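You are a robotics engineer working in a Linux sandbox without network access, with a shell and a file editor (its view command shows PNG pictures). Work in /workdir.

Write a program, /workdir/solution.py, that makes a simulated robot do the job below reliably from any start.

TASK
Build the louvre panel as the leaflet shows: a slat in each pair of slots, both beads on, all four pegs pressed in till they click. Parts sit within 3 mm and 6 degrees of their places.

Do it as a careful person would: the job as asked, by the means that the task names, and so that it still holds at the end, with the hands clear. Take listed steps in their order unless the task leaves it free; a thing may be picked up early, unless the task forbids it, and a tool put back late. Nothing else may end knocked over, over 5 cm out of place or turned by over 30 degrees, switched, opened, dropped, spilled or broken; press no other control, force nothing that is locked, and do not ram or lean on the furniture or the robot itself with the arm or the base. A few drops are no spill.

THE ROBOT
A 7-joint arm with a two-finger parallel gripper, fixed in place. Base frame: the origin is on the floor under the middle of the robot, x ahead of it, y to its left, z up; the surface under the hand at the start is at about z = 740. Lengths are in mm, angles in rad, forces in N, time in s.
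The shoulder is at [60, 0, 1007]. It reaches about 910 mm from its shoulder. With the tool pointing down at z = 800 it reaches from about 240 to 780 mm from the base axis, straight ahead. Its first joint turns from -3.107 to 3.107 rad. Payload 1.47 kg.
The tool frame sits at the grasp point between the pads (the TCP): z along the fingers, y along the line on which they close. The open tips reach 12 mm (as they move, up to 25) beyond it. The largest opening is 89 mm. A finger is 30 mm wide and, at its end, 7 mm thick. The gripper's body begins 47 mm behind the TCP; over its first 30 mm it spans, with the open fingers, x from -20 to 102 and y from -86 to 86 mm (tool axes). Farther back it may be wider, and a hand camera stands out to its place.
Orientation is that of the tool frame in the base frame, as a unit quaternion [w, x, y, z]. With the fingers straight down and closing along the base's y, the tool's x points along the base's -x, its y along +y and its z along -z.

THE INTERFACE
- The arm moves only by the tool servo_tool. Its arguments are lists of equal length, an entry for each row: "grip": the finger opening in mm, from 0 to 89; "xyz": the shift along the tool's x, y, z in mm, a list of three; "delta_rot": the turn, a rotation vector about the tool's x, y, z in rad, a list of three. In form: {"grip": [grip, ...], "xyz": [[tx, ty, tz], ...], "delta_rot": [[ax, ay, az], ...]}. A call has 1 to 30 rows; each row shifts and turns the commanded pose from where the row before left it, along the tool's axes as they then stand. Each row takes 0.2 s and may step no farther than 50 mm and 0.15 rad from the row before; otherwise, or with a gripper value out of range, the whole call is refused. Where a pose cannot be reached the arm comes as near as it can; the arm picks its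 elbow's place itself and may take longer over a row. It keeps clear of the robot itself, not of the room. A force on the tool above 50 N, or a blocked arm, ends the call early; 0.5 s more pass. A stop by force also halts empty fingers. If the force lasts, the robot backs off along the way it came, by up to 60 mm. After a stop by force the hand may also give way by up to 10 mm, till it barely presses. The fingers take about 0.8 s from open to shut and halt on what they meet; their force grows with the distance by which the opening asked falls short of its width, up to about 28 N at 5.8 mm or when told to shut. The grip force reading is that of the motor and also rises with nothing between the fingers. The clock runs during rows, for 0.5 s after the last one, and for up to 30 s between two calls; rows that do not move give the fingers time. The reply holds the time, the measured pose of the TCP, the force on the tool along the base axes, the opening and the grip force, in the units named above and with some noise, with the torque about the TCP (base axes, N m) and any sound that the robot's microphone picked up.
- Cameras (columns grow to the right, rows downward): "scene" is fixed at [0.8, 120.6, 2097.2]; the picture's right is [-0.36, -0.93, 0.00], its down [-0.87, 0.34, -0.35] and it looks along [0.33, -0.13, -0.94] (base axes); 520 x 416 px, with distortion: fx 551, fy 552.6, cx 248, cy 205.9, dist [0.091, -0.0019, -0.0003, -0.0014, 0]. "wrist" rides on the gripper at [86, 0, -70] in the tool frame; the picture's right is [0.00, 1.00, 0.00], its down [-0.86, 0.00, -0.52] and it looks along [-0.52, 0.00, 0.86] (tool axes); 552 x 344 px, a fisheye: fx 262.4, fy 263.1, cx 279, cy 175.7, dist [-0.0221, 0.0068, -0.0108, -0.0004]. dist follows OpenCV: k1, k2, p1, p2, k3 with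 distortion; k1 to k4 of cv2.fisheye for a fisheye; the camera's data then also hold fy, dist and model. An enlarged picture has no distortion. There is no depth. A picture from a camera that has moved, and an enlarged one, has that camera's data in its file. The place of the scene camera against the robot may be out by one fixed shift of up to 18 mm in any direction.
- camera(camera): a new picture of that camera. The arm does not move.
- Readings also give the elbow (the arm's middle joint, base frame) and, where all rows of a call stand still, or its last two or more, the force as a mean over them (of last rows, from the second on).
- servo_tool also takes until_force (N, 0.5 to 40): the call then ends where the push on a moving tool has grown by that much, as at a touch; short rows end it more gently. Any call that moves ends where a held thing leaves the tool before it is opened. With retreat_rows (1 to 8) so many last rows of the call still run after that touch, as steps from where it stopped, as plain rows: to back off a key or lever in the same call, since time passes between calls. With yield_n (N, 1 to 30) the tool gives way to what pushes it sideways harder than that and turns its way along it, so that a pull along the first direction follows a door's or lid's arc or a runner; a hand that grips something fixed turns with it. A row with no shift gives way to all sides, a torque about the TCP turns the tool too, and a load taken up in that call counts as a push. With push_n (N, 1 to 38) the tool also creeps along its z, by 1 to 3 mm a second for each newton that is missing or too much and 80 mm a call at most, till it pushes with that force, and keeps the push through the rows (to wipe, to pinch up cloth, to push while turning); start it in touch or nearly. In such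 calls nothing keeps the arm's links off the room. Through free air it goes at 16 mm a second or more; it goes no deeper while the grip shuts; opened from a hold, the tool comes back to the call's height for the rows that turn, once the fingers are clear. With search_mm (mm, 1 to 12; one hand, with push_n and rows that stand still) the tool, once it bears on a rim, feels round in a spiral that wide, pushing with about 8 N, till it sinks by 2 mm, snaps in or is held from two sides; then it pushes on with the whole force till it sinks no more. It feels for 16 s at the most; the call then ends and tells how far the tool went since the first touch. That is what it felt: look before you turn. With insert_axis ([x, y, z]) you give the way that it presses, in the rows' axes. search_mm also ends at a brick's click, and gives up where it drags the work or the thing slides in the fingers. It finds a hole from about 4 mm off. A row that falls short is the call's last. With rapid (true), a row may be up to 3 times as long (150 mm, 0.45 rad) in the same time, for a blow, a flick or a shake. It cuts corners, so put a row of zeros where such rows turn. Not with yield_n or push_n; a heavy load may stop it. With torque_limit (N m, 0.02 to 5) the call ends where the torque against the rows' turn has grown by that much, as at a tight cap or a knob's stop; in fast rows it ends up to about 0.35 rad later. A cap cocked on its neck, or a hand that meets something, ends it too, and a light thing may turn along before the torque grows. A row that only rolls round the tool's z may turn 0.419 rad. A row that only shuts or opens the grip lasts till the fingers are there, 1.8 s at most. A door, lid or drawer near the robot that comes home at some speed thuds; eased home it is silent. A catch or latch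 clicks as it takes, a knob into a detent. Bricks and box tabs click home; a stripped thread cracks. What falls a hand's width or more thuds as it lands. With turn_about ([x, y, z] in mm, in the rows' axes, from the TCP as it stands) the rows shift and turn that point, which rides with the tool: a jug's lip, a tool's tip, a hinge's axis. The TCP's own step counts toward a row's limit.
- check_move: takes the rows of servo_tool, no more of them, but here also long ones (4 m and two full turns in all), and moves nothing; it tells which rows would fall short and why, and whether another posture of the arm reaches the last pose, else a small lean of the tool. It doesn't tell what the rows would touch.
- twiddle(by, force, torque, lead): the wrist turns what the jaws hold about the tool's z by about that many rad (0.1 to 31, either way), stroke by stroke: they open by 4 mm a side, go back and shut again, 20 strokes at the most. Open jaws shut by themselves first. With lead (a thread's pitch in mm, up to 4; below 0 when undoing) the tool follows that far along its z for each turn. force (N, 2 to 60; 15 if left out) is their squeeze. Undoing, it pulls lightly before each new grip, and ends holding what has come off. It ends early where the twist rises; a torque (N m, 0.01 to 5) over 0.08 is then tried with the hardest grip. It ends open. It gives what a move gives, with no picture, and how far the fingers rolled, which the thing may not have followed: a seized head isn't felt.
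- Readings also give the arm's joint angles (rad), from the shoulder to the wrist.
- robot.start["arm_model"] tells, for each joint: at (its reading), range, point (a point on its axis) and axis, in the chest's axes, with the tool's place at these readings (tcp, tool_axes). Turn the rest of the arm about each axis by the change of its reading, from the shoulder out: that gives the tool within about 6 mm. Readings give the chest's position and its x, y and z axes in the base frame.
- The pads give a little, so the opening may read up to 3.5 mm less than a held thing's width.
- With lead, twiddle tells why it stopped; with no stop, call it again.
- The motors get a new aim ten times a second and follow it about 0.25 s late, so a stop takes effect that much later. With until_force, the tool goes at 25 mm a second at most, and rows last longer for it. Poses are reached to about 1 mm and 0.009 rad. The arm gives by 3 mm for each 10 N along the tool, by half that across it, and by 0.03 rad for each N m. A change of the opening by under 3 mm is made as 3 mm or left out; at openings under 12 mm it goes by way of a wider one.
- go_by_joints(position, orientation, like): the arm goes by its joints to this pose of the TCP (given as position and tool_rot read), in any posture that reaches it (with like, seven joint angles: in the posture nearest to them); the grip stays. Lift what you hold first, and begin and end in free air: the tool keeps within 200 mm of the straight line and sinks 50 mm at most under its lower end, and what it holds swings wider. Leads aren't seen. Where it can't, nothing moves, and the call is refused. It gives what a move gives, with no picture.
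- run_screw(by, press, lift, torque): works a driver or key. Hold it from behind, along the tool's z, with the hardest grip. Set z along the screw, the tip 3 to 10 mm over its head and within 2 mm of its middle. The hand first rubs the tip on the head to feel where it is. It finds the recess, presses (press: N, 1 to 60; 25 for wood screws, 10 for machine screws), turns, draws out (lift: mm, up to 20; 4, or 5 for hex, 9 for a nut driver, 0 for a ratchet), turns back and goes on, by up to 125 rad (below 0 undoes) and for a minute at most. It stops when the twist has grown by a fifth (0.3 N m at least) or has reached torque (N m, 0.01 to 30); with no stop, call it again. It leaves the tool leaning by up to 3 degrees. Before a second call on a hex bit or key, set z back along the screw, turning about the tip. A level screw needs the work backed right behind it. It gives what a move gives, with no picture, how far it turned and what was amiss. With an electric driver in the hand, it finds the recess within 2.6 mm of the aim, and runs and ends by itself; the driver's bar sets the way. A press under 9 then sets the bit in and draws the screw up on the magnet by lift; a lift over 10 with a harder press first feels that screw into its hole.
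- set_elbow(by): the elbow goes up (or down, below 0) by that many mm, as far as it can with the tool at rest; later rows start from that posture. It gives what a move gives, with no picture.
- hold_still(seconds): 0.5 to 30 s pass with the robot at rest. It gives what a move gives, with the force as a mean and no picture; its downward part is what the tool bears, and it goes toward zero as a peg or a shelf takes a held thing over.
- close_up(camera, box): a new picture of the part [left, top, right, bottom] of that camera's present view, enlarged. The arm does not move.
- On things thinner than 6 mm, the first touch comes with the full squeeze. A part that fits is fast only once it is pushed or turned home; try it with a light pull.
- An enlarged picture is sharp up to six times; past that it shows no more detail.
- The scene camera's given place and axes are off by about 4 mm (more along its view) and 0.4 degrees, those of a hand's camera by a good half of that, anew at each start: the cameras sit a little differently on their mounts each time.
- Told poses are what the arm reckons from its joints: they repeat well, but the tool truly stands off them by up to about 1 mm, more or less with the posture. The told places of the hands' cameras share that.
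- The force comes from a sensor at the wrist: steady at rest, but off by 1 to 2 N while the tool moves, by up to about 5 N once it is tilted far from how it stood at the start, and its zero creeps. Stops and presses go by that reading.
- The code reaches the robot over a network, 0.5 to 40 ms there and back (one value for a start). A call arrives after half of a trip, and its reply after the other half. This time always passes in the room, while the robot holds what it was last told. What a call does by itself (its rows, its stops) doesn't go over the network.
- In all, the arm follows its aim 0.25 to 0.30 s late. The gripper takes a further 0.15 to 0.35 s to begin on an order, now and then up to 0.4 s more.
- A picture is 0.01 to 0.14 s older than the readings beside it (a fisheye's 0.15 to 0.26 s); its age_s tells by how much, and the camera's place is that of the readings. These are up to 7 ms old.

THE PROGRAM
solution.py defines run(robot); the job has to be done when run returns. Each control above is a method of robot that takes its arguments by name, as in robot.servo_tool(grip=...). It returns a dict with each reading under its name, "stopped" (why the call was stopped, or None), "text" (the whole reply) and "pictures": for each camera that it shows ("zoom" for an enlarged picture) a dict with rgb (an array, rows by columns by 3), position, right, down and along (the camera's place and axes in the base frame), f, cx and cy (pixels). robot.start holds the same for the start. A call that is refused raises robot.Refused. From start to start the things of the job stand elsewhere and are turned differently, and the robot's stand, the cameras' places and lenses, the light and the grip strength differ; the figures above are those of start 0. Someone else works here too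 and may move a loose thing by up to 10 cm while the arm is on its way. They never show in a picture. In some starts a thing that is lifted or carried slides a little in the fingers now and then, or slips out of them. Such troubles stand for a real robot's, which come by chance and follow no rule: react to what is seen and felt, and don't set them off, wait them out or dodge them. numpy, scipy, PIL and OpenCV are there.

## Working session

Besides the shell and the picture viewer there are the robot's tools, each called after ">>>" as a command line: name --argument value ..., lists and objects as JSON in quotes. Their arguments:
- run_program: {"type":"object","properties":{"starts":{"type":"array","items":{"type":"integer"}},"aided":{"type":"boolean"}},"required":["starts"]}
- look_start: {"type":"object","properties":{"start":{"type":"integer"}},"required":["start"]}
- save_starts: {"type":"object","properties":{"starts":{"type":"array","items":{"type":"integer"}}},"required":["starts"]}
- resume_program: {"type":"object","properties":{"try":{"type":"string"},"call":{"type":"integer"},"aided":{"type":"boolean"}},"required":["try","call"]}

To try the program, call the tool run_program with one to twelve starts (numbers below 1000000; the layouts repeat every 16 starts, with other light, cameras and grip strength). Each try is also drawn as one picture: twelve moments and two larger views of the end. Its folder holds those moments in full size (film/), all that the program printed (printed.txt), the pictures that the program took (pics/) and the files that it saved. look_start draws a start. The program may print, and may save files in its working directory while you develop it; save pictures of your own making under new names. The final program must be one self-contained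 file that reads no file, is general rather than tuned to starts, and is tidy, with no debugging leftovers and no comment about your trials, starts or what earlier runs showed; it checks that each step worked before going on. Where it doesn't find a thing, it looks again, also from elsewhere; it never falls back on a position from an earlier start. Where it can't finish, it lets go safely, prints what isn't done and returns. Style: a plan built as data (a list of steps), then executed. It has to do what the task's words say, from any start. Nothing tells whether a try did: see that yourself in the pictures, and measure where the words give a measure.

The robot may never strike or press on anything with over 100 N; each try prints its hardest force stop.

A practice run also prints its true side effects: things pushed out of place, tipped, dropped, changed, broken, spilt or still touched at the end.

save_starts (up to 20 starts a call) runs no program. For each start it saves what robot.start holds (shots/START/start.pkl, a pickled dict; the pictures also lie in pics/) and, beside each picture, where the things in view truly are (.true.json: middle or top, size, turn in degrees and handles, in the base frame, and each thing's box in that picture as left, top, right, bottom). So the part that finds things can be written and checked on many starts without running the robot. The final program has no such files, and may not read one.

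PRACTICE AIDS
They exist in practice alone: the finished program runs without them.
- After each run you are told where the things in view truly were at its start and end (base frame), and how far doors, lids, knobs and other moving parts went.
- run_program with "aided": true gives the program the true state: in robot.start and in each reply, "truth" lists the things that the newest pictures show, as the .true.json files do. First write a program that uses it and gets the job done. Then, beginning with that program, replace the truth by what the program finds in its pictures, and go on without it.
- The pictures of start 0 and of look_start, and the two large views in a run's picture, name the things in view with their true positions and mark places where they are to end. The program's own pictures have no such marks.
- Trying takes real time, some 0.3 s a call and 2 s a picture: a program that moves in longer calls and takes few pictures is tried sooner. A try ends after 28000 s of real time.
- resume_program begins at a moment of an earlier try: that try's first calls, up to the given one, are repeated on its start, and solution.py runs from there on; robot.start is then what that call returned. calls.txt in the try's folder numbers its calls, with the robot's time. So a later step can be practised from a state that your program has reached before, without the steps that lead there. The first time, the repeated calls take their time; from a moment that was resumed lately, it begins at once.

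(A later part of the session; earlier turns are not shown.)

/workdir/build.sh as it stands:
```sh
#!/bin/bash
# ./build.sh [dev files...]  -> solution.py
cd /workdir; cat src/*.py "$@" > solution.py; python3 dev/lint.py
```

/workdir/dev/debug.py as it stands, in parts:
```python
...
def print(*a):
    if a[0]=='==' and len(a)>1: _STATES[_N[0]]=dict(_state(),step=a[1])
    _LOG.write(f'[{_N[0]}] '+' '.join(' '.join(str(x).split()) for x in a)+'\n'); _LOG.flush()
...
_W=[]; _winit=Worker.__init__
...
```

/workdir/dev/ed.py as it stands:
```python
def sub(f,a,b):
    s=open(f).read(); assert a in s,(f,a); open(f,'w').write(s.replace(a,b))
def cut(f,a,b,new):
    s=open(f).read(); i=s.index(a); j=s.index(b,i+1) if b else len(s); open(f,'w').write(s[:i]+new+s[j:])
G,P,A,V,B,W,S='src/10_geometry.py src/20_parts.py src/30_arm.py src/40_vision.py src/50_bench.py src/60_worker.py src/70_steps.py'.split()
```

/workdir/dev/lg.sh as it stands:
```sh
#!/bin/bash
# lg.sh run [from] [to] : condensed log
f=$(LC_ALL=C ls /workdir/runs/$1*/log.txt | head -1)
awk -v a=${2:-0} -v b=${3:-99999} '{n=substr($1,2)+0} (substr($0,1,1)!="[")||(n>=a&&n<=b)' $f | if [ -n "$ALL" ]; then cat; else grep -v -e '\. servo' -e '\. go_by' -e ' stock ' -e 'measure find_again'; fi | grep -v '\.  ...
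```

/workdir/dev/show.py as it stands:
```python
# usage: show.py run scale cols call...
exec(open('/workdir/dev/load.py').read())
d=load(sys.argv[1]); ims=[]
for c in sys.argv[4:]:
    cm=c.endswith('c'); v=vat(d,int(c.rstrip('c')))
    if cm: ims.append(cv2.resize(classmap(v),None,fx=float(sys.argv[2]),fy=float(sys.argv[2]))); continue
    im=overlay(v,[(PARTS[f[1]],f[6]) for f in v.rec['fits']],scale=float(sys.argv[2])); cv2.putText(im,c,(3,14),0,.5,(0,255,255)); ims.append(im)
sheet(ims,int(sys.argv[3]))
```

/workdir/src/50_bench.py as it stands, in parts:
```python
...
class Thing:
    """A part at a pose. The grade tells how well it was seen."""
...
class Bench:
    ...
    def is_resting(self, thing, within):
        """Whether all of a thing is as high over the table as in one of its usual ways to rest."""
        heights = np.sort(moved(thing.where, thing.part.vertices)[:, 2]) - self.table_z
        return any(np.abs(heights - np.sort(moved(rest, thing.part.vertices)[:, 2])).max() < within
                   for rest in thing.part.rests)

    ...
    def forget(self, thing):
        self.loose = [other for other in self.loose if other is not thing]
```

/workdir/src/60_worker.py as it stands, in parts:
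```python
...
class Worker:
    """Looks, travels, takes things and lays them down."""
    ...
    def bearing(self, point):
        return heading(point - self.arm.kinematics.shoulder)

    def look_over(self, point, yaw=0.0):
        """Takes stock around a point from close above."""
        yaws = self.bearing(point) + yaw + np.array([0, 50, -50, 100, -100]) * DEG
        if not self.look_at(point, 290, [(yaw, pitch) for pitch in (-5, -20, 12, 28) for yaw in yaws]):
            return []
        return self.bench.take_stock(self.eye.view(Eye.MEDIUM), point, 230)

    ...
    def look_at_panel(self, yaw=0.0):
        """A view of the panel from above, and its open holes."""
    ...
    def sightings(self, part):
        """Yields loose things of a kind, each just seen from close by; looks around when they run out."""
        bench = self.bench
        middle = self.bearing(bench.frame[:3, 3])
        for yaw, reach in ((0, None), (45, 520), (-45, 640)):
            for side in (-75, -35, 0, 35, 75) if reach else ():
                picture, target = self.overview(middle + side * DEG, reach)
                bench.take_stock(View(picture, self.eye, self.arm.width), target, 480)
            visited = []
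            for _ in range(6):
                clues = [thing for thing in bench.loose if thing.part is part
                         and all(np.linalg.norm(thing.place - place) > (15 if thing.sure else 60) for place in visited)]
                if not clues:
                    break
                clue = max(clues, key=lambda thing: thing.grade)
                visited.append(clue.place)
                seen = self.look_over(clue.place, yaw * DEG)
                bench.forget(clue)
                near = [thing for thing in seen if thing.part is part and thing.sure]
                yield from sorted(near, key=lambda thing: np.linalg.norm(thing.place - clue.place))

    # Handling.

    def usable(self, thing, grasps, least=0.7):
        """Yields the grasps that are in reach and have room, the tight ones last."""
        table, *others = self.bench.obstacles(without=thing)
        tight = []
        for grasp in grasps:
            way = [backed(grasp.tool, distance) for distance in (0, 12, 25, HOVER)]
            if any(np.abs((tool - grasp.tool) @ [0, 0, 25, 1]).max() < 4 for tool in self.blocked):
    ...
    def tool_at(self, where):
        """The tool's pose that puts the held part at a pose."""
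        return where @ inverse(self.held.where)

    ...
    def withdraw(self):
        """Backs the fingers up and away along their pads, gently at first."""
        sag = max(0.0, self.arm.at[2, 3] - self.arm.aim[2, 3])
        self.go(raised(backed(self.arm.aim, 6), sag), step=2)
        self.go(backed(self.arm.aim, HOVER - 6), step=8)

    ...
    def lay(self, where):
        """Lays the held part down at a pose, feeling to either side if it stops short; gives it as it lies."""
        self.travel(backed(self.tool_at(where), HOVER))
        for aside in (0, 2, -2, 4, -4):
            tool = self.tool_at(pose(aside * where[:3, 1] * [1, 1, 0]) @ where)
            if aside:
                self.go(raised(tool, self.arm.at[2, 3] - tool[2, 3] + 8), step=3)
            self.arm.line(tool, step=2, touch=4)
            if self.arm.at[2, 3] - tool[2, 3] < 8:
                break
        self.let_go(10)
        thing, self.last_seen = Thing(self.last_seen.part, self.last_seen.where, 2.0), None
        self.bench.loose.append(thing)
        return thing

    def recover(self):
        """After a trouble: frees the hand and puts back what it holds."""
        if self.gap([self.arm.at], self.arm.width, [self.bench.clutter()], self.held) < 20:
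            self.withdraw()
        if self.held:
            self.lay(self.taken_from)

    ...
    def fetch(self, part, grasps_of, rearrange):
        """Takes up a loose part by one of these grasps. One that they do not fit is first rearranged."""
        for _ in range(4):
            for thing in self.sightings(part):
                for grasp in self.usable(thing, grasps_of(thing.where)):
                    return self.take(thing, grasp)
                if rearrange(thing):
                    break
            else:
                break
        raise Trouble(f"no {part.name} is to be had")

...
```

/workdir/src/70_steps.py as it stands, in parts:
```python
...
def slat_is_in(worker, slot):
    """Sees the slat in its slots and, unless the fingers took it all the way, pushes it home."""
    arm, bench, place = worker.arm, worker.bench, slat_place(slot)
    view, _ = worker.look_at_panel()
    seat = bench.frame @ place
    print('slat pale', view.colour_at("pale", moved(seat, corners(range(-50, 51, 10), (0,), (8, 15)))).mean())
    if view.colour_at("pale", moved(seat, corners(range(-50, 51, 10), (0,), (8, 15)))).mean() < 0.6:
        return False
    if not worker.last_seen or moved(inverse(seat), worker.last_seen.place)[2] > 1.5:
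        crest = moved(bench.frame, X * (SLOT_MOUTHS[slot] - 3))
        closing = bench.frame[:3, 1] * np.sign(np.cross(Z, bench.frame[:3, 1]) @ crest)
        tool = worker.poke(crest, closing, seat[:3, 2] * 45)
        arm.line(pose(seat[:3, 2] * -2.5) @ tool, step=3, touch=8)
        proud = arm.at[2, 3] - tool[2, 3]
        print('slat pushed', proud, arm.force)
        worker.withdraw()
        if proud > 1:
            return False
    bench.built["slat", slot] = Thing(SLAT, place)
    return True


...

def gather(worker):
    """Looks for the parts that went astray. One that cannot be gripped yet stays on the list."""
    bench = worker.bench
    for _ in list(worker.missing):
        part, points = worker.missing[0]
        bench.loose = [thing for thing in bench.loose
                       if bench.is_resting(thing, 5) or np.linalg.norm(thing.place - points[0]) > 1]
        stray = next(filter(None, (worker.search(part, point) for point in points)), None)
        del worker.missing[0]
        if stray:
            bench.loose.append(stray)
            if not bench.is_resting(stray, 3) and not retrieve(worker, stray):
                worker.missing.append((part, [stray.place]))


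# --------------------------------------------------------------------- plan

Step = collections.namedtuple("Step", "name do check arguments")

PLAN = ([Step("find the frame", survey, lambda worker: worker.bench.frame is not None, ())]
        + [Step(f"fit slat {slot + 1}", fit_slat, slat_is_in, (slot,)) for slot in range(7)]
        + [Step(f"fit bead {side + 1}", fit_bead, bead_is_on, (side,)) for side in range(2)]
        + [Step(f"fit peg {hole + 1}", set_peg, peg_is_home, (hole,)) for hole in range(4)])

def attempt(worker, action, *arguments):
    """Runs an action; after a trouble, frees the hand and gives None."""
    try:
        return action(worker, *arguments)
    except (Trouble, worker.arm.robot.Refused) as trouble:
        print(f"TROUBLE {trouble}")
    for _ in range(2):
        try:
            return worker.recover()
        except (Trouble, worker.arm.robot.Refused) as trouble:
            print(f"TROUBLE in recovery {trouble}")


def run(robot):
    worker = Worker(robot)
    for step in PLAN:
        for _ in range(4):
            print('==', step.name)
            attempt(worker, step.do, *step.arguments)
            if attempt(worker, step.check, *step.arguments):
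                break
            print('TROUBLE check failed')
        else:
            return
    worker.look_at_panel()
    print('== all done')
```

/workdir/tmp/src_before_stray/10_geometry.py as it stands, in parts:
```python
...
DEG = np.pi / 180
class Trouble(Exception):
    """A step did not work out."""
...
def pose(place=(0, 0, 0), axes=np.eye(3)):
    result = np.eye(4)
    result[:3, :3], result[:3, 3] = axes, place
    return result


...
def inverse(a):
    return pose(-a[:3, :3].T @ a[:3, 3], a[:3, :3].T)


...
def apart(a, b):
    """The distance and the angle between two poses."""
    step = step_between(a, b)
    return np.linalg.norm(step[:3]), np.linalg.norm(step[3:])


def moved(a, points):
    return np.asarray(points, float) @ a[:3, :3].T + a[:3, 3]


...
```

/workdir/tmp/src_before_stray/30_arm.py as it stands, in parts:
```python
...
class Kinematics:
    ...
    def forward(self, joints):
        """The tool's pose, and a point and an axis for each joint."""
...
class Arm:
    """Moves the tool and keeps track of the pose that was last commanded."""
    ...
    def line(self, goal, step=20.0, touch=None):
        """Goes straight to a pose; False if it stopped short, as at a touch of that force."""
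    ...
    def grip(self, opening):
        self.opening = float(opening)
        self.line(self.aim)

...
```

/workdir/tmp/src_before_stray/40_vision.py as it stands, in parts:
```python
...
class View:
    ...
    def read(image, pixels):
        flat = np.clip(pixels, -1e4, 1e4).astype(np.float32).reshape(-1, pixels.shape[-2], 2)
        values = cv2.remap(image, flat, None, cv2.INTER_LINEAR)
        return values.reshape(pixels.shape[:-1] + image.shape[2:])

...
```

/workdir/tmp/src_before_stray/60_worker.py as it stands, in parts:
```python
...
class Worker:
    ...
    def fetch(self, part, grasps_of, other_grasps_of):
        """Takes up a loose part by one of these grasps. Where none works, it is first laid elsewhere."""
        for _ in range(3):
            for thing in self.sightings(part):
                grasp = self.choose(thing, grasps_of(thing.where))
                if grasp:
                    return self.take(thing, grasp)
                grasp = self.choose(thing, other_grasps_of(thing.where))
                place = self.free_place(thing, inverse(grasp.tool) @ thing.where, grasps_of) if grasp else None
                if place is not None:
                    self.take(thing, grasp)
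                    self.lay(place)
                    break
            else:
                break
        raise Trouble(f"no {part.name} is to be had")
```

```bash
cd /workdir && grep -h "slat pushed" runs/025*/log.txt runs/023*/log.txt | awk '{print $4}' | sort -n | awk '{printf "%.1f ",$1}'; echo; grep -h "slat pale" runs/025*/log.txt | awk '{printf "%.2f ",$4}'; echo;  grep -h "slat in" runs/025*/log.txt | awk '{printf "%.1f/%.1f ",$4,$5}'; echo; grep -h "press" runs/025*/log.txt | cut -c1-90 | head -30; grep -h "peg top" runs/025*/log.txt | awk '{printf "%.1f ",$4}'
```

```text
-1.5 -1.4 -1.4 -1.3 -1.2 -1.2 -1.1 -1.0 -1.0 -1.0 -1.0 -1.0 -1.0 -0.9 -0.9 -0.9 -0.9 -0.9 -0.9 -0.9 -0.9 -0.8 -0.8 -0.7 -0.7 -0.7 -0.6 -0.5 -0.5 -0.4 -0.4 -0.3 -0.3 
1.00 1.00 1.00 1.00 0.00 0.00 1.00 1.00 1.00 1.00 1.00 1.00 1.00 1.00 1.00 1.00 1.00 1.00 1.00 1.00 1.00 1.00 1.00 1.00 1.00 1.00 1.00 1.00 1.00 1.00 1.00 1.00 1.00 1.00 1.00 1.00 1.00 1.00 1.00 1.00 1.00 1.00 1.00 1.00 1.00 1.00 1.00 1.00 1.00 1.00 1.00 1.00 1.00 1.00 1.00 1.00 1.00 1.00 
-1.5/-0.0 -1.5/0.3 -1.5/0.4 -1.5/0.4 -1.5/0.7 4.5/4.9 24.5/23.9 -1.5/-0.1 -1.5/-0.4 -1.5/-0.6 -1.5/-0.5 -1.5/0.1 4.5/5.0 25.5/25.0 -1.5/0.1 -1.5/0.9 -1.5/0.6 -1.5/0.7 -1.5/0.4 3.5/3.7 25.5/25.5 -1.5/0.1 -1.5/0.4 -1.5/0.2 -1.5/0.1 -1.5/-0.1 2.5/2.6 23.5/23.6 -1.5/-0.4 -1.5/0.2 -1.5/-0.1 -1.5/-0.1 -1.5/0.2 3.5/3.5 24.5/24.9 -1.5/0.3 -1.5/0.5 -1.5/-0.2 -1.5/0.5 -1.5/0.2 3.5/3.4 24.5/24.3 -1.5/0.2 -1.5/-0.1 -1.5/0.5 -1.5/0.3 -1.5/0.5 3.5/3.3 24.5/24.0 -1.5/0.1 -1.5/0.4 -1.5/0.3 -1.5/0.5 -1.5/0.6 4.5/4.6 25.5/25.1 
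[398] press [-0.81 0.85 0.3 ] [-1.5 0.3 10.4] 1
[474] press [-1.65 0.06 0.3 ] [-1.8 1.2 7.9] 2
[570] press [-0.06 0.43 0.7 ] [-0.8 0.9 10.2] 3
[365] press [-0.61 -0.45 0.76] [-1.4 -2. 9.7] 1
[418] press [ 0.66 0.25 -0.64] [ 0.5 0. 10.1] 2
[493] press [-0.97 0.85 0.56] [-2.7 1.1 9.8] 3
[568] press [-0.31 0.96 0.66] [1.4 0.9 8.8] 4
[376] press [-0.1 0.31 0.67] [-1.4 0.4 10. ] 1
[426] press [-0.43 -0.24 -1.03] [-1.9 -1. 11. ] 2
[499] press [-1.28 0.46 0.37] [-1.1 1.5 9.9] 3
[549] press [ 0.2 -0.07 -0.43] [-2.2 1.4 9.8] 4
[359] press [ 0.21 0.63 -1.79] [-0.5 0.7 11.8] 1
[408] press [-1.37 0.3 -1.19] [-0.6 0.7 9.9] 2
[482] press [ 0.13 0.27 -1.69] [ 0.9 1.4 11. ] 3
[533] press [-0.1 0.54 -1.59] [-2.4 1.9 10.2] 4
[401] press [ 0.35 0.16 -1.12] [-0.6 1.4 10.1] 1
[472] press [-0.59 0.31 -0.22] [-1.4 -0.1 10.3] 2
[525] press [-2.08 1.06 -0.82] [-3.3 4. 15. ] 3
[599] press [-1.32 0.04 -1.02] [-0.8 -1.6 13.4] 4
[382] press [ 0.44 -0.28 -0.41] [ 0.5 -1.3 9.9] 1
[431] press [-0.14 -0.17 -0.91] [ 0. -0.1 10.3] 2
[481] press [-0.31 -0.19 -0.11] [-1.2 0.2 10.4] 3
[532] press [-0.68 0.24 -0.71] [-1.2 0.3 9.3] 4
[377] press [-0.5 -0.22 0.52] [-2.2 0.6 10. ] 1
[450] press [-0.35 -0.68 0.62] [ 1.5 -0.6 9.8] 2
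[501] press [-0.74 0.32 -0.68] [-3. 0.3 12.3] 3
[571] press [-1.02 0.01 0.62] [-2.2 -0.1 9.8] 4
15.8 17.2 16.8 12.8 15.4 16.8 17.1 14.9 10.2 15.8 11.1 17.0 10.5 17.0 10.2 16.6 10.5 16.8 17.4 16.3 9.4 17.5 12.5 13.4 17.4 15.9 11.3 
```

```bash
cd /workdir && cat > tmp/e.py <<'EOF'
exec(open('dev/ed.py').read())
cut(S,'        arm.line(pose(seat[:3, 2] * -2.5)','    bench.built["slat", slot]','''        touched = not arm.line(pose(seat[:3, 2] * -7) @ tool, step=2.5, touch=6)
        proud = arm.at[2, 3] - tool[2, 3]
        print('slat pushed', touched, proud, arm.force)
        worker.withdraw()
        if proud > 1.2 or not touched:
            return False
''')
cut(S,'def attempt',None,'''def attempt(worker, action, *arguments):
    """Runs an action; after a trouble, frees the hand and gives None."""
    try:
        return action(worker, *arguments)
    except (Trouble, worker.arm.robot.Refused) as trouble:
        print(f"TROUBLE {trouble}")
    for _ in range(2):
        try:
            return worker.recover()
        except (Trouble, worker.arm.robot.Refused) as trouble:
            print(f"TROUBLE in recovery {trouble}")


def carry_out(worker, step):
    """Tries a step till its check passes; between tries, looks for the part that it left behind."""
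    for _ in range(5):
        print('==', step.name)
        for _ in range(3):
            attempt(worker, gather)
            if not worker.last_seen:
                break
        attempt(worker, step.do, *step.arguments)
        if attempt(worker, step.check, *step.arguments):
            worker.last_seen = None
            return True
        print('TROUBLE check failed')
    return False


def run(robot):
    worker = Worker(robot)
    for step in PLAN:
        if not carry_out(worker, step):
            return
    worker.look_at_panel()
    print('== all done')
''')
cut(S,'def gather','# ----','''def gather(worker):
    """Looks for the parts that went astray. One that cannot be gripped yet is left for later."""
    bench = worker.bench
    worker.missing += [(thing.part, [thing.place]) for thing in bench.loose if not bench.is_resting(thing, 3)]
    bench.loose = [thing for thing in bench.loose if bench.is_resting(thing, 3)]
    for _ in range(4):
        if worker.last_seen:
            worker.missing.append((worker.last_seen.part, [worker.last_seen.place]))
            worker.last_seen = None
        if not worker.missing:
            return
        part, points = worker.missing.pop()
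        stray = next(filter(None, (attempt(worker, Worker.search, part, point) for point in points)), None)
        if stray:
            bench.loose.append(stray)
            if not bench.is_resting(stray, 3):
                attempt(worker, retrieve, stray)


''')
sub(S,'''        for _ in range(3):
            attempt(worker, gather)
            if not worker.last_seen:
                break
''','''        gather(worker)
''')
cut(W,'                clue = max(clues','    # Handling.','''                clue = min(clues, key=rank)
                visited.append(clue.place)
                seen = self.look_over(clue.place, yaw * DEG)
                bench.forget(clue)
                yield from sorted((thing for thing in seen if thing.part is part and thing.sure), key=rank)

''')
sub(W,'''        middle = self.bearing(bench.frame[:3, 3])
''','''        middle = self.bearing(bench.frame[:3, 3])

        def rank(thing):
            return (0, apart(thing.where, bench.frame)[0]) if thing.sure else (1, -thing.grade)

''')
sub(W,"clues = [thing for thing in bench.loose if thing.part is part\n","clues = [thing for thing in bench.loose if thing.part is part and bench.is_resting(thing, 3)\n")
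sub(W,'''        thing, self.last_seen = Thing(self.last_seen.part, self.last_seen.where, 2.0), None
''','''        thing, self.last_seen = Thing(self.last_seen.part, pose(aside * across) @ where), None
''')
sub(W,'''        for aside in (0, 2, -2, 4, -4):
            tool = self.tool_at(pose(aside * where[:3, 1] * [1, 1, 0]) @ where)
''','''        across = where[:3, 1] * [1, 1, 0]
        for aside in (0, 2, -2, 4, -4):
            tool = self.tool_at(pose(aside * across) @ where)
''')
EOF
python3 tmp/e.py; grep -n "def sightings" -A32 src/60_worker.py
```

```text
204:    def sightings(self, part):
205-        """Yields loose things of a kind, each just seen from close by; looks around when they run out."""
206-        bench = self.bench
207-        middle = self.bearing(bench.frame[:3, 3])
208-
209-        def rank(thing):
210-            return (0, apart(thing.where, bench.frame)[0]) if thing.sure else (1, -thing.grade)
211-
212-        for yaw, reach in ((0, None), (45, 520), (-45, 640)):
213-            for side in (-75, -35, 0, 35, 75) if reach else ():
214-                picture, target = self.overview(middle + side * DEG, reach)
215-                bench.take_stock(View(picture, self.eye, self.arm.width), target, 480)
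216-            visited = []
217-            for _ in range(6):
218-                clues = [thing for thing in bench.loose if thing.part is part and bench.is_resting(thing, 3)
219-                         and all(np.linalg.norm(thing.place - place) > (15 if thing.sure else 60) for place in visited)]
220-                if not clues:
221-                    break
222-                clue = min(clues, key=rank)
223-                visited.append(clue.place)
224-                seen = self.look_over(clue.place, yaw * DEG)
225-                bench.forget(clue)
226-                yield from sorted((thing for thing in seen if thing.part is part and thing.sure), key=rank)
227-
228-    # Handling.
229-
230-    def usable(self, thing, grasps, least=0.7):
231-        """Yields the grasps that are in reach and have room, the tight ones last."""
232-        table, *others = self.bench.obstacles(without=thing)
233-        tight = []
234-        for grasp in grasps:
235-            way = [backed(grasp.tool, distance) for distance in (0, 12, 25, HOVER)]
236-            if any(np.abs((tool - grasp.tool) @ [0, 0, 25, 1]).max() < 4 for tool in self.blocked):
```

```bash
cd /workdir && cat > tmp/e.py <<'EOF'
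exec(open('dev/ed.py').read())
sub(W,'''        for _ in range(4):
            for thing in self.sightings(part):''','''        for _ in range(6):
            for thing in self.sightings(part):''')
sub(W,'''        raise Trouble(f"no {part.name} is to be had")''','''        hints = sorted((thing for thing in self.bench.loose if thing.part is part), key=lambda thing: -thing.grade)
        self.missing.append((part, [thing.place for thing in hints[:3]] + [self.bench.frame[:3, 3]]))
        raise Trouble(f"no {part.name} is to be had")''')
EOF
python3 tmp/e.py
cat > dev/faults.py <<'EOF'

_FAULTS={'slat':(2,6),'bead':(1,),'peg':()}; _CNT=collections.Counter(); _swing=Arm.swing; _RNG=[]
def _sw(arm,goal,joints):
    w=_W[0]
    if w.held and any(f.name in('bring',) for f in traceback.extract_stack()):
        name=w.held.part.name; _CNT[name]+=1
        if not _RNG: _RNG.append(np.random.default_rng(int(abs(w.bench.frame[1,3])*1000)))
        if _CNT[name] in _FAULTS[name]:
            f=_RNG[0].uniform(0.02,1); to=arm.kinematics.forward(arm.joints+f*(joints-arm.joints))[0]
            arm.line(to,step=25); arm.grip(50); print('DROP',name,moved(inverse(w.bench.frame),(to@w.held.where)[:3,3])); arm.grip(0)
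    return _swing(arm,goal,joints)
Arm.swing=_sw
PLAN=PLAN[:10]
EOF
./build.sh dev/debug.py dev/faults.py
```

```text
(no output)
```

>>> run_program --starts '[13,3,7,10]' --aided true

```text
start 13: the program ran to its end; ended at 900 s after 562 calls; force stops 0; side effects: none; picture: runs/026_start13/film.png
truly, at the start (base frame, mm): louvre slat middle [534.0, 482.0, 763.0], turned -90.0 degrees; louvre slat middle [533.0, 450.0, 763.0], turned -90.0 degrees; louvre slat middle [533.0, 418.0, 763.0], turned -90.0 degrees; louvre slat middle [533.0, 386.0, 763.0], turned -90.0 degrees; louvre slat middle [533.0, 354.0, 763.0], turned -90.0 degrees; louvre slat middle [533.0, 322.0, 763.0], turned -90.0 degrees; louvre slat middle [533.0, 290.0, 763.0], turned -90.0 degrees; louvre bead middle [536.0, -290.0, 747.0], turned 177.0 degrees; louvre bead middle [631.0, -206.0, 747.0], turned 12.0 degrees; bead peg middle [470.0, -405.0, 746.0], turned 139.0 degrees; bead peg middle [389.0, -224.0, 746.0], turned 158.0 degrees; bead peg middle [580.0, -413.0, 746.0], turned 168.0 degrees; bead peg middle [395.0, -468.0, 746.0], turned 155.0 degrees; louvre frame middle [532.0, 51.0, 759.0], turned -90.0 degrees
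truly, at the end (base frame, mm): louvre slat middle [530.0, -56.0, 759.0], turned -91.0 degrees; louvre slat middle [531.0, -20.0, 759.0], turned -91.0 degrees; louvre slat middle [531.0, 16.0, 759.0], turned -91.0 degrees; louvre slat middle [531.0, 52.0, 759.0], turned -91.0 degrees; louvre slat middle [531.0, 88.0, 759.0], turned -91.0 degrees; louvre slat middle [532.0, 124.0, 759.0], turned -91.0 degrees; louvre slat middle [533.0, 160.0, 759.0], turned -91.0 degrees; louvre bead middle [457.0, 53.0, 782.0], turned 89.0 degrees; louvre bead middle [605.0, 52.0, 782.0], turned -91.0 degrees; bead peg middle [470.0, -405.0, 746.0], turned 139.0 degrees; bead peg middle [389.0, -224.0, 746.0], turned 158.0 degrees; bead peg middle [580.0, -413.0, 746.0], turned 168.0 degrees; bead peg middle [395.0, -468.0, 746.0], turned 155.0 degrees; louvre frame middle [531.0, 52.0, 759.0], turned -91.0 degrees; leaflet middle [883.0, 104.0, 873.0], turned -87.0 degrees

start 3: the program ran to its end; ended at 390 s after 237 calls; force stops 0; side effects: none; picture: runs/026_start3/film.png
truly, at the start (base frame, mm): louvre slat middle [512.0, 406.0, 763.0], turned -95.0 degrees; louvre slat middle [510.0, 374.0, 763.0], turned -95.0 degrees; louvre slat middle [507.0, 342.0, 763.0], turned -95.0 degrees; louvre slat middle [504.0, 310.0, 763.0], turned -95.0 degrees; louvre slat middle [501.0, 278.0, 763.0], turned -95.0 degrees; louvre slat middle [499.0, 246.0, 763.0], turned -95.0 degrees; louvre slat middle [496.0, 215.0, 763.0], turned -95.0 degrees; louvre bead middle [557.0, -532.0, 747.0], turned 8.0 degrees; louvre bead middle [403.0, -340.0, 747.0], turned -4.0 degrees; bead peg middle [271.0, -276.0, 746.0], turned -179.0 degrees; bead peg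 middle [334.0, -221.0, 746.0], turned -93.0 degrees; bead peg middle [404.0, -285.0, 746.0], turned -59.0 degrees; bead peg middle [296.0, -456.0, 746.0], turned -158.0 degrees; louvre frame middle [476.0, -24.0, 759.0], turned -95.0 degrees; leaflet middle [828.0, 55.0, 873.0], turned -76.0 degrees
truly, at the end (base frame, mm): louvre slat middle [512.0, 406.0, 763.0], turned -95.0 degrees; louvre slat middle [510.0, 374.0, 763.0], turned -95.0 degrees; louvre slat middle [507.0, 342.0, 763.0], turned -95.0 degrees; louvre slat middle [504.0, 310.0, 763.0], turned -95.0 degrees; louvre slat middle [501.0, 278.0, 763.0], turned -95.0 degrees; louvre slat middle [508.0, 207.0, 776.0], turned 86.0 degrees; louvre slat middle [486.0, 84.0, 759.0], turned -95.0 degrees; louvre bead middle [557.0, -532.0, 747.0], turned 8.0 degrees; louvre bead middle [403.0, -340.0, 747.0], turned -4.0 degrees; bead peg middle [271.0, -276.0, 746.0], turned -179.0 degrees; bead peg middle [334.0, -221.0, 746.0], turned -93.0 degrees; bead peg middle [404.0, -285.0, 746.0], turned -59.0 degrees; bead peg middle [296.0, -456.0, 746.0], turned -158.0 degrees; louvre frame middle [476.0, -24.0, 759.0], turned -95.0 degrees; leaflet middle [828.0, 55.0, 873.0], turned -76.0 degrees

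start 7: the program ran to its end; ended at 1496 s after 882 calls; force stops 0; side effects: none; picture: runs/026_start7/film.png
truly, at the start (base frame, mm): louvre slat middle [510.0, 305.0, 763.0], turned -95.0 degrees; louvre slat middle [508.0, 273.0, 763.0], turned -95.0 degrees; louvre slat middle [505.0, 241.0, 763.0], turned -95.0 degrees; louvre slat middle [502.0, 209.0, 763.0], turned -95.0 degrees; louvre slat middle [499.0, 177.0, 763.0], turned -95.0 degrees; louvre slat middle [496.0, 145.0, 763.0], turned -95.0 degrees; louvre slat middle [493.0, 113.0, 763.0], turned -95.0 degrees; louvre bead middle [301.0, -351.0, 747.0], turned 90.0 degrees; louvre bead middle [566.0, -457.0, 747.0], turned 175.0 degrees; bead peg middle [399.0, -400.0, 746.0], turned 41.0 degrees; bead peg middle [546.0, -533.0, 746.0], turned 142.0 degrees; bead peg middle [630.0, -341.0, 746.0], turned -40.0 degrees; bead peg middle [594.0, -554.0, 746.0], turned 102.0 degrees; louvre frame middle [472.0, -125.0, 759.0], turned -95.0 degrees
truly, at the end (base frame, mm): louvre slat middle [470.0, -160.0, 759.0], turned -95.0 degrees; louvre slat middle [589.0, 222.0, 743.0], turned -106.0 degrees; louvre slat middle [473.0, -124.0, 759.0], turned -95.0 degrees; louvre slat middle [477.0, -88.0, 759.0], turned -95.0 degrees; louvre slat middle [479.0, -52.0, 759.0], turned -95.0 degrees; louvre slat middle [467.0, -195.0, 759.0], turned -95.0 degrees; louvre slat middle [482.0, -16.0, 759.0], turned -95.0 degrees; louvre bead middle [301.0, -351.0, 747.0], turned 90.0 degrees; louvre bead middle [566.0, -457.0, 747.0], turned 175.0 degrees; bead peg middle [399.0, -400.0, 746.0], turned 41.0 degrees; bead peg middle [546.0, -533.0, 746.0], turned 142.0 degrees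; bead peg middle [630.0, -341.0, 746.0], turned -40.0 degrees; bead peg middle [594.0, -554.0, 746.0], turned 102.0 degrees; louvre frame middle [473.0, -124.0, 759.0], turned -95.0 degrees; leaflet middle [834.0, -160.0, 873.0], turned -81.0 degrees

start 10: the program ran to its end; ended at 1787 s after 1054 calls; force stops 0; side effects: none; picture: runs/026_start10/film.png
truly, at the start (base frame, mm): louvre slat middle [533.0, 530.0, 763.0], turned -88.0 degrees; louvre slat middle [534.0, 498.0, 763.0], turned -88.0 degrees; louvre slat middle [535.0, 466.0, 763.0], turned -88.0 degrees; louvre slat middle [537.0, 434.0, 763.0], turned -88.0 degrees; louvre slat middle [538.0, 402.0, 763.0], turned -88.0 degrees; louvre slat middle [539.0, 370.0, 763.0], turned -88.0 degrees; louvre slat middle [541.0, 338.0, 763.0], turned -88.0 degrees; louvre bead middle [400.0, 28.0, 747.0], turned -99.0 degrees; louvre bead middle [489.0, -194.0, 747.0], turned 161.0 degrees; bead peg middle [645.0, -340.0, 746.0], turned -103.0 degrees; bead peg middle [661.0, -267.0, 746.0], turned -175.0 degrees; bead peg middle [512.0, -393.0, 746.0], turned -102.0 degrees; bead peg middle [708.0, -19.0, 746.0], turned -21.0 degrees; louvre frame middle [550.0, 99.0, 759.0], turned -88.0 degrees; leaflet middle [850.0, 128.0, 873.0], turned -87.0 degrees
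truly, at the end (base frame, mm): louvre slat middle [553.0, 28.0, 759.0], turned -88.0 degrees; louvre slat middle [552.0, 64.0, 759.0], turned -88.0 degrees; louvre slat middle [551.0, 100.0, 759.0], turned -88.0 degrees; louvre slat middle [492.0, 335.0, 815.0], turned 92.0 degrees; louvre slat middle [547.0, 172.0, 759.0], turned -88.0 degrees; louvre slat middle [549.0, 136.0, 759.0], turned -88.0 degrees; louvre slat middle [547.0, 208.0, 759.0], turned -88.0 degrees; louvre bead middle [400.0, 28.0, 747.0], turned -99.0 degrees; louvre bead middle [489.0, -194.0, 747.0], turned 161.0 degrees; bead peg middle [645.0, -340.0, 746.0], turned -103.0 degrees; bead peg middle [661.0, -267.0, 746.0], turned -175.0 degrees; bead peg middle [512.0, -393.0, 746.0], turned -102.0 degrees; bead peg middle [708.0, -19.0, 746.0], turned -21.0 degrees; louvre frame middle [551.0, 100.0, 759.0], turned -88.0 degrees; leaflet middle [850.0, 128.0, 873.0], turned -87.0 degrees
```

```bash
cd /workdir; cat > dev/ev.sh <<'EOF'
#!/bin/bash
for r in /workdir/runs/$1*; do echo "$(basename $r)"; grep -e TROUBLE -e Error -e DROP -e 'stray found' -e '==' $r/log.txt | grep -v "check failed" | sed -E 's/stray found (.{4}).*/found \1/; s/TROUBLE /!/; s/== fit //' | cut -c1-70 | head -${N:-45} | tr '\n' ';'; echo; done
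EOF
chmod +x dev/ev.sh; dev/ev.sh 026
```

```text
026_start10
[1] == find the frame;[23] slat 1;[53] slat 2;[69] DROP slat [-54.38 -16.24 59.41];[72] !the slat left the fingers;[81] slat 2;[91] found 0.76;[100] found 0.99;[106] !the fingers missed the slat;[118] found 1.0 ;[183] slat 3;[192] found 0.56;[201] found 0.62;[216] !the slat left the fingers;[220] slat 3;[229] found 0.66;[238] found 1.0 ;[311] !the slat cannot be made out in the fingers;[330] slat 3;[346] DROP slat [-110.05 8.48 43.83];[350] !the slat left the fingers;[354] slat 3;[363] found 0.79;[372] found 1.0 ;[402] !the fingers met something over the slat;[408] slat 3;[417] found 0.99;[426] found 0.95;[432] !the fingers missed the slat;[444] found 1.0 ;[453] found 1.0 ;[561] slat 4;[570] found 0.54;[614] slat 5;[645] !a move fell short;[647] !in recovery a move fell short;[658] slat 5;[667] found 0.56;[676] found 0.65;[706] slat 6;[741] slat 7;[793] !no slat is to be had;[796] slat 7;[805] found 0.52;[814] found 0.52;
026_start13
[1] == find the frame;[23] slat 1;[54] slat 2;[70] DROP slat [-208.78 -0.12 53.67];[73] !the slat left the fingers;[77] slat 2;[86] found 0.63;[95] found 0.76;[104] found 0.55;[135] slat 3;[166] slat 4;[197] slat 5;[213] DROP slat [-259.69 30.11 54.53];[216] !the slat left the fingers;[220] slat 5;[229] found 1.0 ;[309] slat 6;[345] slat 7;[381] bead 1;[393] !the bead is no longer where it was;[405] bead 1;[414] found 0.84;[426] !the bead left the fingers;[438] found 0.81;[454] DROP bead [-205.37 -111.48 42.9 ];[458] !the bead left the fingers;[468] bead 1;[477] found 0.85;[486] found 0.85;[530] bead 2;[561] == all done;
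026_start3
[1] == find the frame;[23] slat 1;[54] slat 2;[70] DROP slat [-226.95 -0.02 54.53];[73] !the slat left the fingers;[77] slat 2;[86] found 0.61;[95] found 0.72;[104] found 0.77;[113] found 0.63;[124] !the slat is no longer where it was;[130] slat 2;[139] found 0.57;[148] found 0.97;[179] !the slat is no longer where it was;[185] slat 2;[194] found 0.76;[205] !the slat is no longer where it was;[211] slat 2;[220] found 0.71;[231] !the slat is no longer where it was;
026_start7
[1] == find the frame;[23] slat 1;[58] slat 2;[75] DROP slat [-229.99 1.28 53.52];[78] !the slat left the fingers;[82] slat 2;[91] found 1.0 ;[100] found 1.0 ;[144] slat 3;[175] slat 4;[208] !the slat left the fingers;[212] slat 4;[221] found 0.56;[230] found 0.65;[261] slat 5;[277] DROP slat [-333.97 23.48 56.66];[280] !the slat left the fingers;[284] slat 5;[293] found 1.0 ;[300] !the slat left the fingers;[310] found 1.0 ;[344] slat 6;[353] found 0.99;[391] slat 7;[401] found 1.0 ;[446] !no slat is to be had;[449] slat 7;[458] found 1.0 ;[467] found 0.77;[476] found 0.77;[485] found 0.77;[494] found 0.57;[503] found 0.65;[545] !no slat is to be had;[548] slat 7;[557] found 1.0 ;[566] found 0.79;[572] !the fingers missed the slat;[584] found 0.78;[590] !the fingers missed the slat;[602] found 0.79;[608] !the fingers missed the slat;[653] !no slat is to be had;[656] slat 7;[665] found 1.0 ;
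```

```bash
cd /workdir && ALL=1 W=260 N=200 dev/lg.sh 026_start3 70 185 | grep -v -e go_by -e '\. servo' | head -50; python3 dev/show.py 026_start3 0.55 4 80 83 86 124 142 145 179 188
```

```text
[70] DROP slat [-226.95 -0.02 54.53]
[73] TROUBLE the slat left the fingers
[77] follow [ 0. -0.09] 0.02 [(0, [-0.1, -0.1]), (1, [0.0, 0.0]), (2, [0.1, 0.1]), (3, [-0.0, -0.0])]
[77] slat pale 0.0
[77] TROUBLE check failed
[77] == fit slat 2
[86] stock 80 0.8s ['slat [502 278 763] 0.96', 'slat [500 199 763] 0.84', 'slat [508 342 763] 0.84', 'slat [505 310 763] 0.83', 'slat [511 374 763] 0.77', 'slat? [501 193 743] 0.13']
[86] stock 83 0.9s ['slat [500 201 763] 0.92', 'slat [508 342 763] 0.90', 'slat [505 310 763] 0.87', 'slat [502 278 763] 0.86', 'slat [511 374 763] 0.84', 'slat? [512 391 743] 0.56', 'slat? [500 271 743] 0.37']
[86] stock 86 0.7s ['slat [503 278 763] 0.88', 'slat [504 207 763] 0.80', 'slat? [506 310 763] 0.60', 'slat? [509 342 763] 0.50', 'slat? [507 289 743] 0.38', 'slat? [506 223 743] 0.37']
[86] stray found 0.612662692864736 [[ -1. 0.1 0.02 506.77] [ 0.1 0.99 0.14 338.54] [ -0.01 0.14 -0.99 795.52] [ 0. 0. 0. 1. ]]
[95] stock 89 0.9s ['slat [512 406 763] 0.95', 'slat [503 310 763] 0.88', 'slat [506 342 763] 0.87', 'slat [509 374 763] 0.74', 'slat [500 278 763] 0.73', 'slat? [523 174 743] 0.53', 'slat? [499 260 743] 0.32', 'slat? [499 202 763] 0.25']
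[95] stock 92 0.8s ['slat [513 406 763] 0.95', 'slat [500 279 763] 0.86', 'slat [503 310 763] 0.86', 'slat [506 342 763] 0.81', 'slat [510 374 763] 0.74', 'slat? [471 177 743] 0.54', 'slat? [499 262 743] 0.38', 'slat? [499 204 763] 0.22']
[95] stock 95 0.8s ['slat [501 278 763] 0.95', 'slat [507 342 763] 0.88', 'slat [504 310 763] 0.88', 'slat [510 374 763] 0.88', 'slat [500 199 763] 0.80', 'slat [513 405 763] 0.65', 'slat? [506 432 743] 0.21', 'slat? [499 196 743] 0.12']
[95] stray found 0.7239647110303243 [[ -1. 0.09 0.02 503.54] [ 0.09 0.86 0.51 302.87] [ 0.03 0.5 -0.86 793.85] [ 0. 0. 0. 1. ]]
[104] stock 98 0.4s ['slat [501 204 763] 0.83', 'slat? [504 208 743] 0.10']
[104] stock 101 0.3s ['slat [502 207 763] 0.81', 'slat? [502 217 743] 0.16']
[104] stock 104 0.6s ['slat [507 212 763] 0.73', 'slat? [498 233 743] 0.54', 'slat? [508 299 743] 0.29', 'slat? [501 202 763] 0.22']
[104] stray found 0.7771680355072021 [[ 1. -0.06 -0. 502.63] [ -0.06 -0.99 -0.1 204.56] [ 0. 0.1 -0.99 775.47] [ 0. 0. 0. 1. ]]
[113] stock 107 0.9s ['slat [501 278 763] 0.94', 'slat [505 310 763] 0.91', 'slat [508 342 763] 0.87', 'slat [510 374 763] 0.84', 'slat [499 198 763] 0.84', 'slat? [524 405 763] 0.50', 'slat? [498 191 743] 0.13']
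[113] stock 110 0.8s ['slat [502 279 763] 0.91', 'slat [508 342 763] 0.89', 'slat [511 374 763] 0.88', 'slat [505 310 763] 0.86', 'slat [499 200 763] 0.80', 'slat? [556 320 743] 0.27', 'slat? [497 198 743] 0.11']
[113] stock 113 0.9s ['slat [502 278 763] 0.88', 'slat [502 206 763] 0.81', 'slat [505 310 763] 0.70', 'slat? [508 342 763] 0.62', 'slat? [514 406 763] 0.56', 'slat? [511 374 763] 0.56', 'slat? [506 287 743] 0.42', 'slat? [517 408 743] 0.36', 'slat? [504 214 7
[113] stray found 0.6380669275919596 [[ -1. -0.05 -0.04 500.89] [ 0.06 -0.99 -0.11 203.2 ] [ -0.03 -0.12 0.99 788.94] [ 0. 0. 0. 1. ]]
[116] stock 116 0.7s ['slat [497 202 763] 0.93', 'slat [508 342 763] 0.90', 'slat [505 310 763] 0.87', 'slat [502 278 763] 0.85', 'slat [511 374 763] 0.83', 'slat? [514 407 763] 0.79', 'slat? [506 273 743] 0.37']
[120] measure find_again slat grade 0.78 [1.28 0.18 0. ] [ 0. 0. -0.09] true-fit [ 1.9 0.2 12.1] tilt 0
[124] measure find_again slat grade 0.45 [-1.66 -0.17 0. ] [ 0. 0. -0.61] true-fit [ 3.5 0.3 12.1] tilt 0
[124] TROUBLE the slat is no longer where it was
[130] follow [ 0.08 -0.07] 0.01 [(0, [-0.1, -0.1]), (1, [0.1, 0.1]), (2, [0.1, 0.1]), (3, [-0.1, -0.0])]
[130] slat pale 0.0
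[130] TROUBLE check failed
[130] == fit slat 2
[139] stock 133 0.8s ['slat [501 278 763] 1.00', 'slat [505 310 763] 0.90', 'slat [500 198 763] 0.84', 'slat [508 342 763] 0.82', 'slat [511 374 763] 0.80', 'slat? [500 192 743] 0.14']
[139] stock 136 0.7s ['slat [502 278 763] 0.92', 'slat [508 342 763] 0.89', 'slat [511 374 763] 0.88', 'slat [505 310 763] 0.85', 'slat [499 200 763] 0.80', 'slat? [556 321 743] 0.27']
[139] stock 139 0.7s ['slat [502 278 763] 0.89', 'slat [503 206 763] 0.79', 'slat [505 310 763] 0.63', 'slat? [509 342 763] 0.55', 'slat? [515 406 763] 0.52', 'slat? [512 374 763] 0.44', 'slat? [507 287 743] 0.41', 'slat? [507 408 743] 0.23', 'slat? [505 215 7
[139] stray found 0.579115649064382 [[ 0.99 0.03 -0.13 474.09] [ -0.12 -0.14 -0.98 97.33] [ -0.05 0.99 -0.13 773.53] [ 0. 0. 0. 1. ]]
[148] stock 142 0.5s ['slat [507 202 763] 0.88', 'slat [503 278 763] 0.85']
[148] stock 145 0.5s ['slat [501 206 763] 0.82', 'slat [503 279 763] 0.79', 'slat [504 296 743] 0.62', 'slat? [500 213 743] 0.12']
[148] stock 148 0.6s ['slat [503 278 763] 0.83', 'slat [506 211 763] 0.81', 'slat? [494 228 743] 0.45', 'slat? [512 302 743] 0.37']
[148] stray found 0.9725761214892069 [[ 1. -0.06 -0.01 502.14] [ -0.06 -0.98 -0.17 203.33] [ 0. 0.17 -0.98 775.46] [ 0. 0. 0. 1. ]]
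[171] stock 171 1.0s ['slat [504 207 763] 0.93', 'slat [505 310 763] 0.88', 'slat [511 374 763] 0.87', 'slat [508 342 763] 0.86', 'slat [502 278 763] 0.82', 'slat [514 407 763] 0.80', 'slat? [505 272 743] 0.35', 'slat? [502 159 763] 0.23']
[175] measure find_again slat grade 0.81 [0.94 0.33 0. ] [ 0. 0. -0.05] true-fit [ 3.1 0.1 13.1] tilt 0
[179] measure find_again slat grade 0.44 [-1.03 -0.51 0. ] [ 0. 0. -0.6] true-fit [ 4.2 0.6 13.1] tilt 0
[179] TROUBLE the slat is no longer where it was
[185] follow [-0.09 0.17] 0.00 [(0, [-0.1, -0.1]), (1, [0.0, 0.0]), (2, [0.1, 0.1]), (3, [-0.0, -0.0])]
[185] slat pale 0.0
[185] TROUBLE check failed
[185] == fit slat 2
```

View /workdir/tmp/a.png

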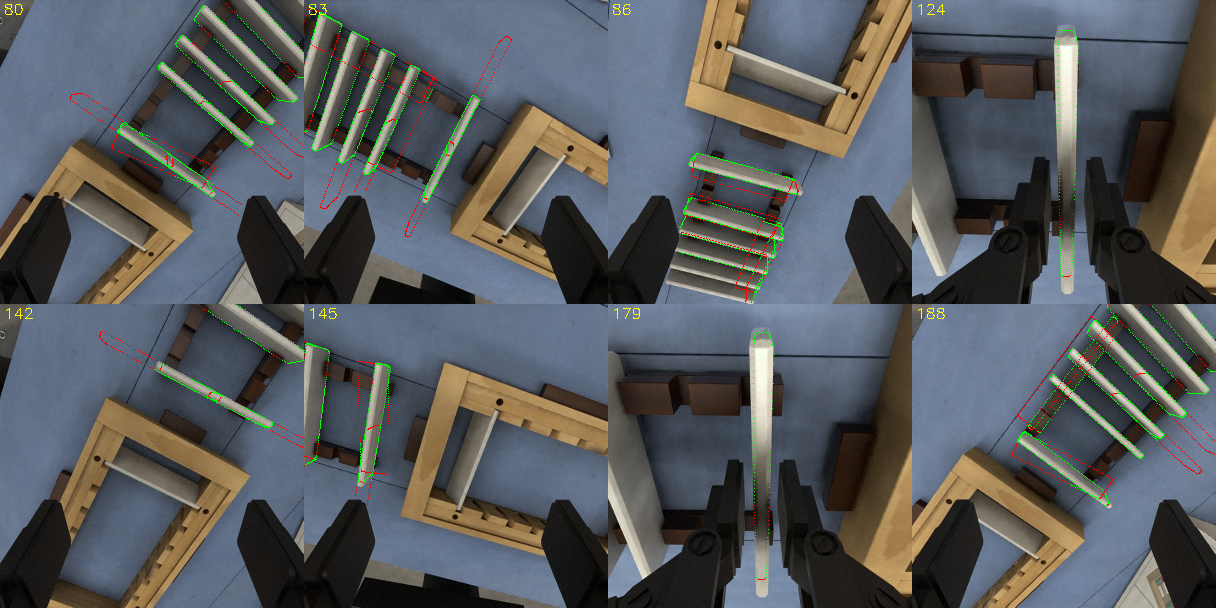

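```bash
cd /workdir && ALL=1 W=170 N=200 dev/lg.sh 026_start7 200 209 | tail -9; ALL=1 W=200 N=200 dev/lg.sh 026_start7 293 311 | grep -v -e stock -e go_by;  python3 dev/show.py 026_start7 0.5 5 85 215 287 304 347 395 452 560 578 596
```

```text
[202] . go_by t 320.8 [420.0, 121.4, 927.4] F [0.7, -0.2, 0.4] w 66.7   
[203] . servo t 322.0 [420.6, 121.5, 883.5] F [0.6, -0.4, 0.0] w 66.7   
[204] . servo t 323.9 [420.2, 121.3, 878.4] F [0.5, -0.4, 0.3] w 46.8   
[205] . servo t 326.9 [420.5, 120.9, 832.4] F [0.7, -0.5, 0.0] w 46.8 touch  
[206] . servo t 328.4 [420.4, 120.8, 832.3] F [0.7, -0.7, 0.2] w 7.1   
[207] . servo t 330.8 [420.5, 120.8, 882.1] F [0.7, -0.3, -0.4] w 6.8   
[208] . go_by t 332.9 [507.6, 86.3, 921.5] F [0.0, -0.2, -0.1] w 0.0  the held thing left the tool 
[208] TROUBLE the slat left the fingers
[209] . servo t 334.7 [507.2, 87.6, 921.4] F [0.6, -0.3, 0.2] w 88.7   
[293] stray found 1.0 [[ -1. 0.01 0.08 515.06] [ 0.08 -0.04 1. 194.26] [ 0.01 1. 0.04 764.21] [ 0. 0. 0. 1. ]]
[294] . servo t 467.7 [503.5, 165.1, 945.5] F [0.2, -0.1, -0.1] w 68.8   
[296] . servo t 475.1 [515.4, 191.7, 827.7] F [0.7, 0.0, -0.1] w 48.7   
[297] . servo t 478.1 [515.3, 193.0, 783.2] F [0.3, -0.1, 0.1] w 48.7 touch  
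[298] . servo t 480.0 [515.3, 193.0, 783.4] F [0.4, -0.1, 0.2] w 34.7   
[299] . servo t 482.4 [515.4, 192.1, 833.9] F [0.5, 0.3, -0.3] w 34.7   
[300] TROUBLE the slat left the fingers
[301] . servo t 489.6 [621.4, 236.3, 834.0] F [0.5, 0.0, -0.2] w 88.7   
[310] stray found 1.0 [[ 0.23 -0. 0.97 588.92] [ 0.97 0.01 -0.23 221.39] [ -0. 1. 0. 747.49] [ 0. 0. 0. 1. ]]
```

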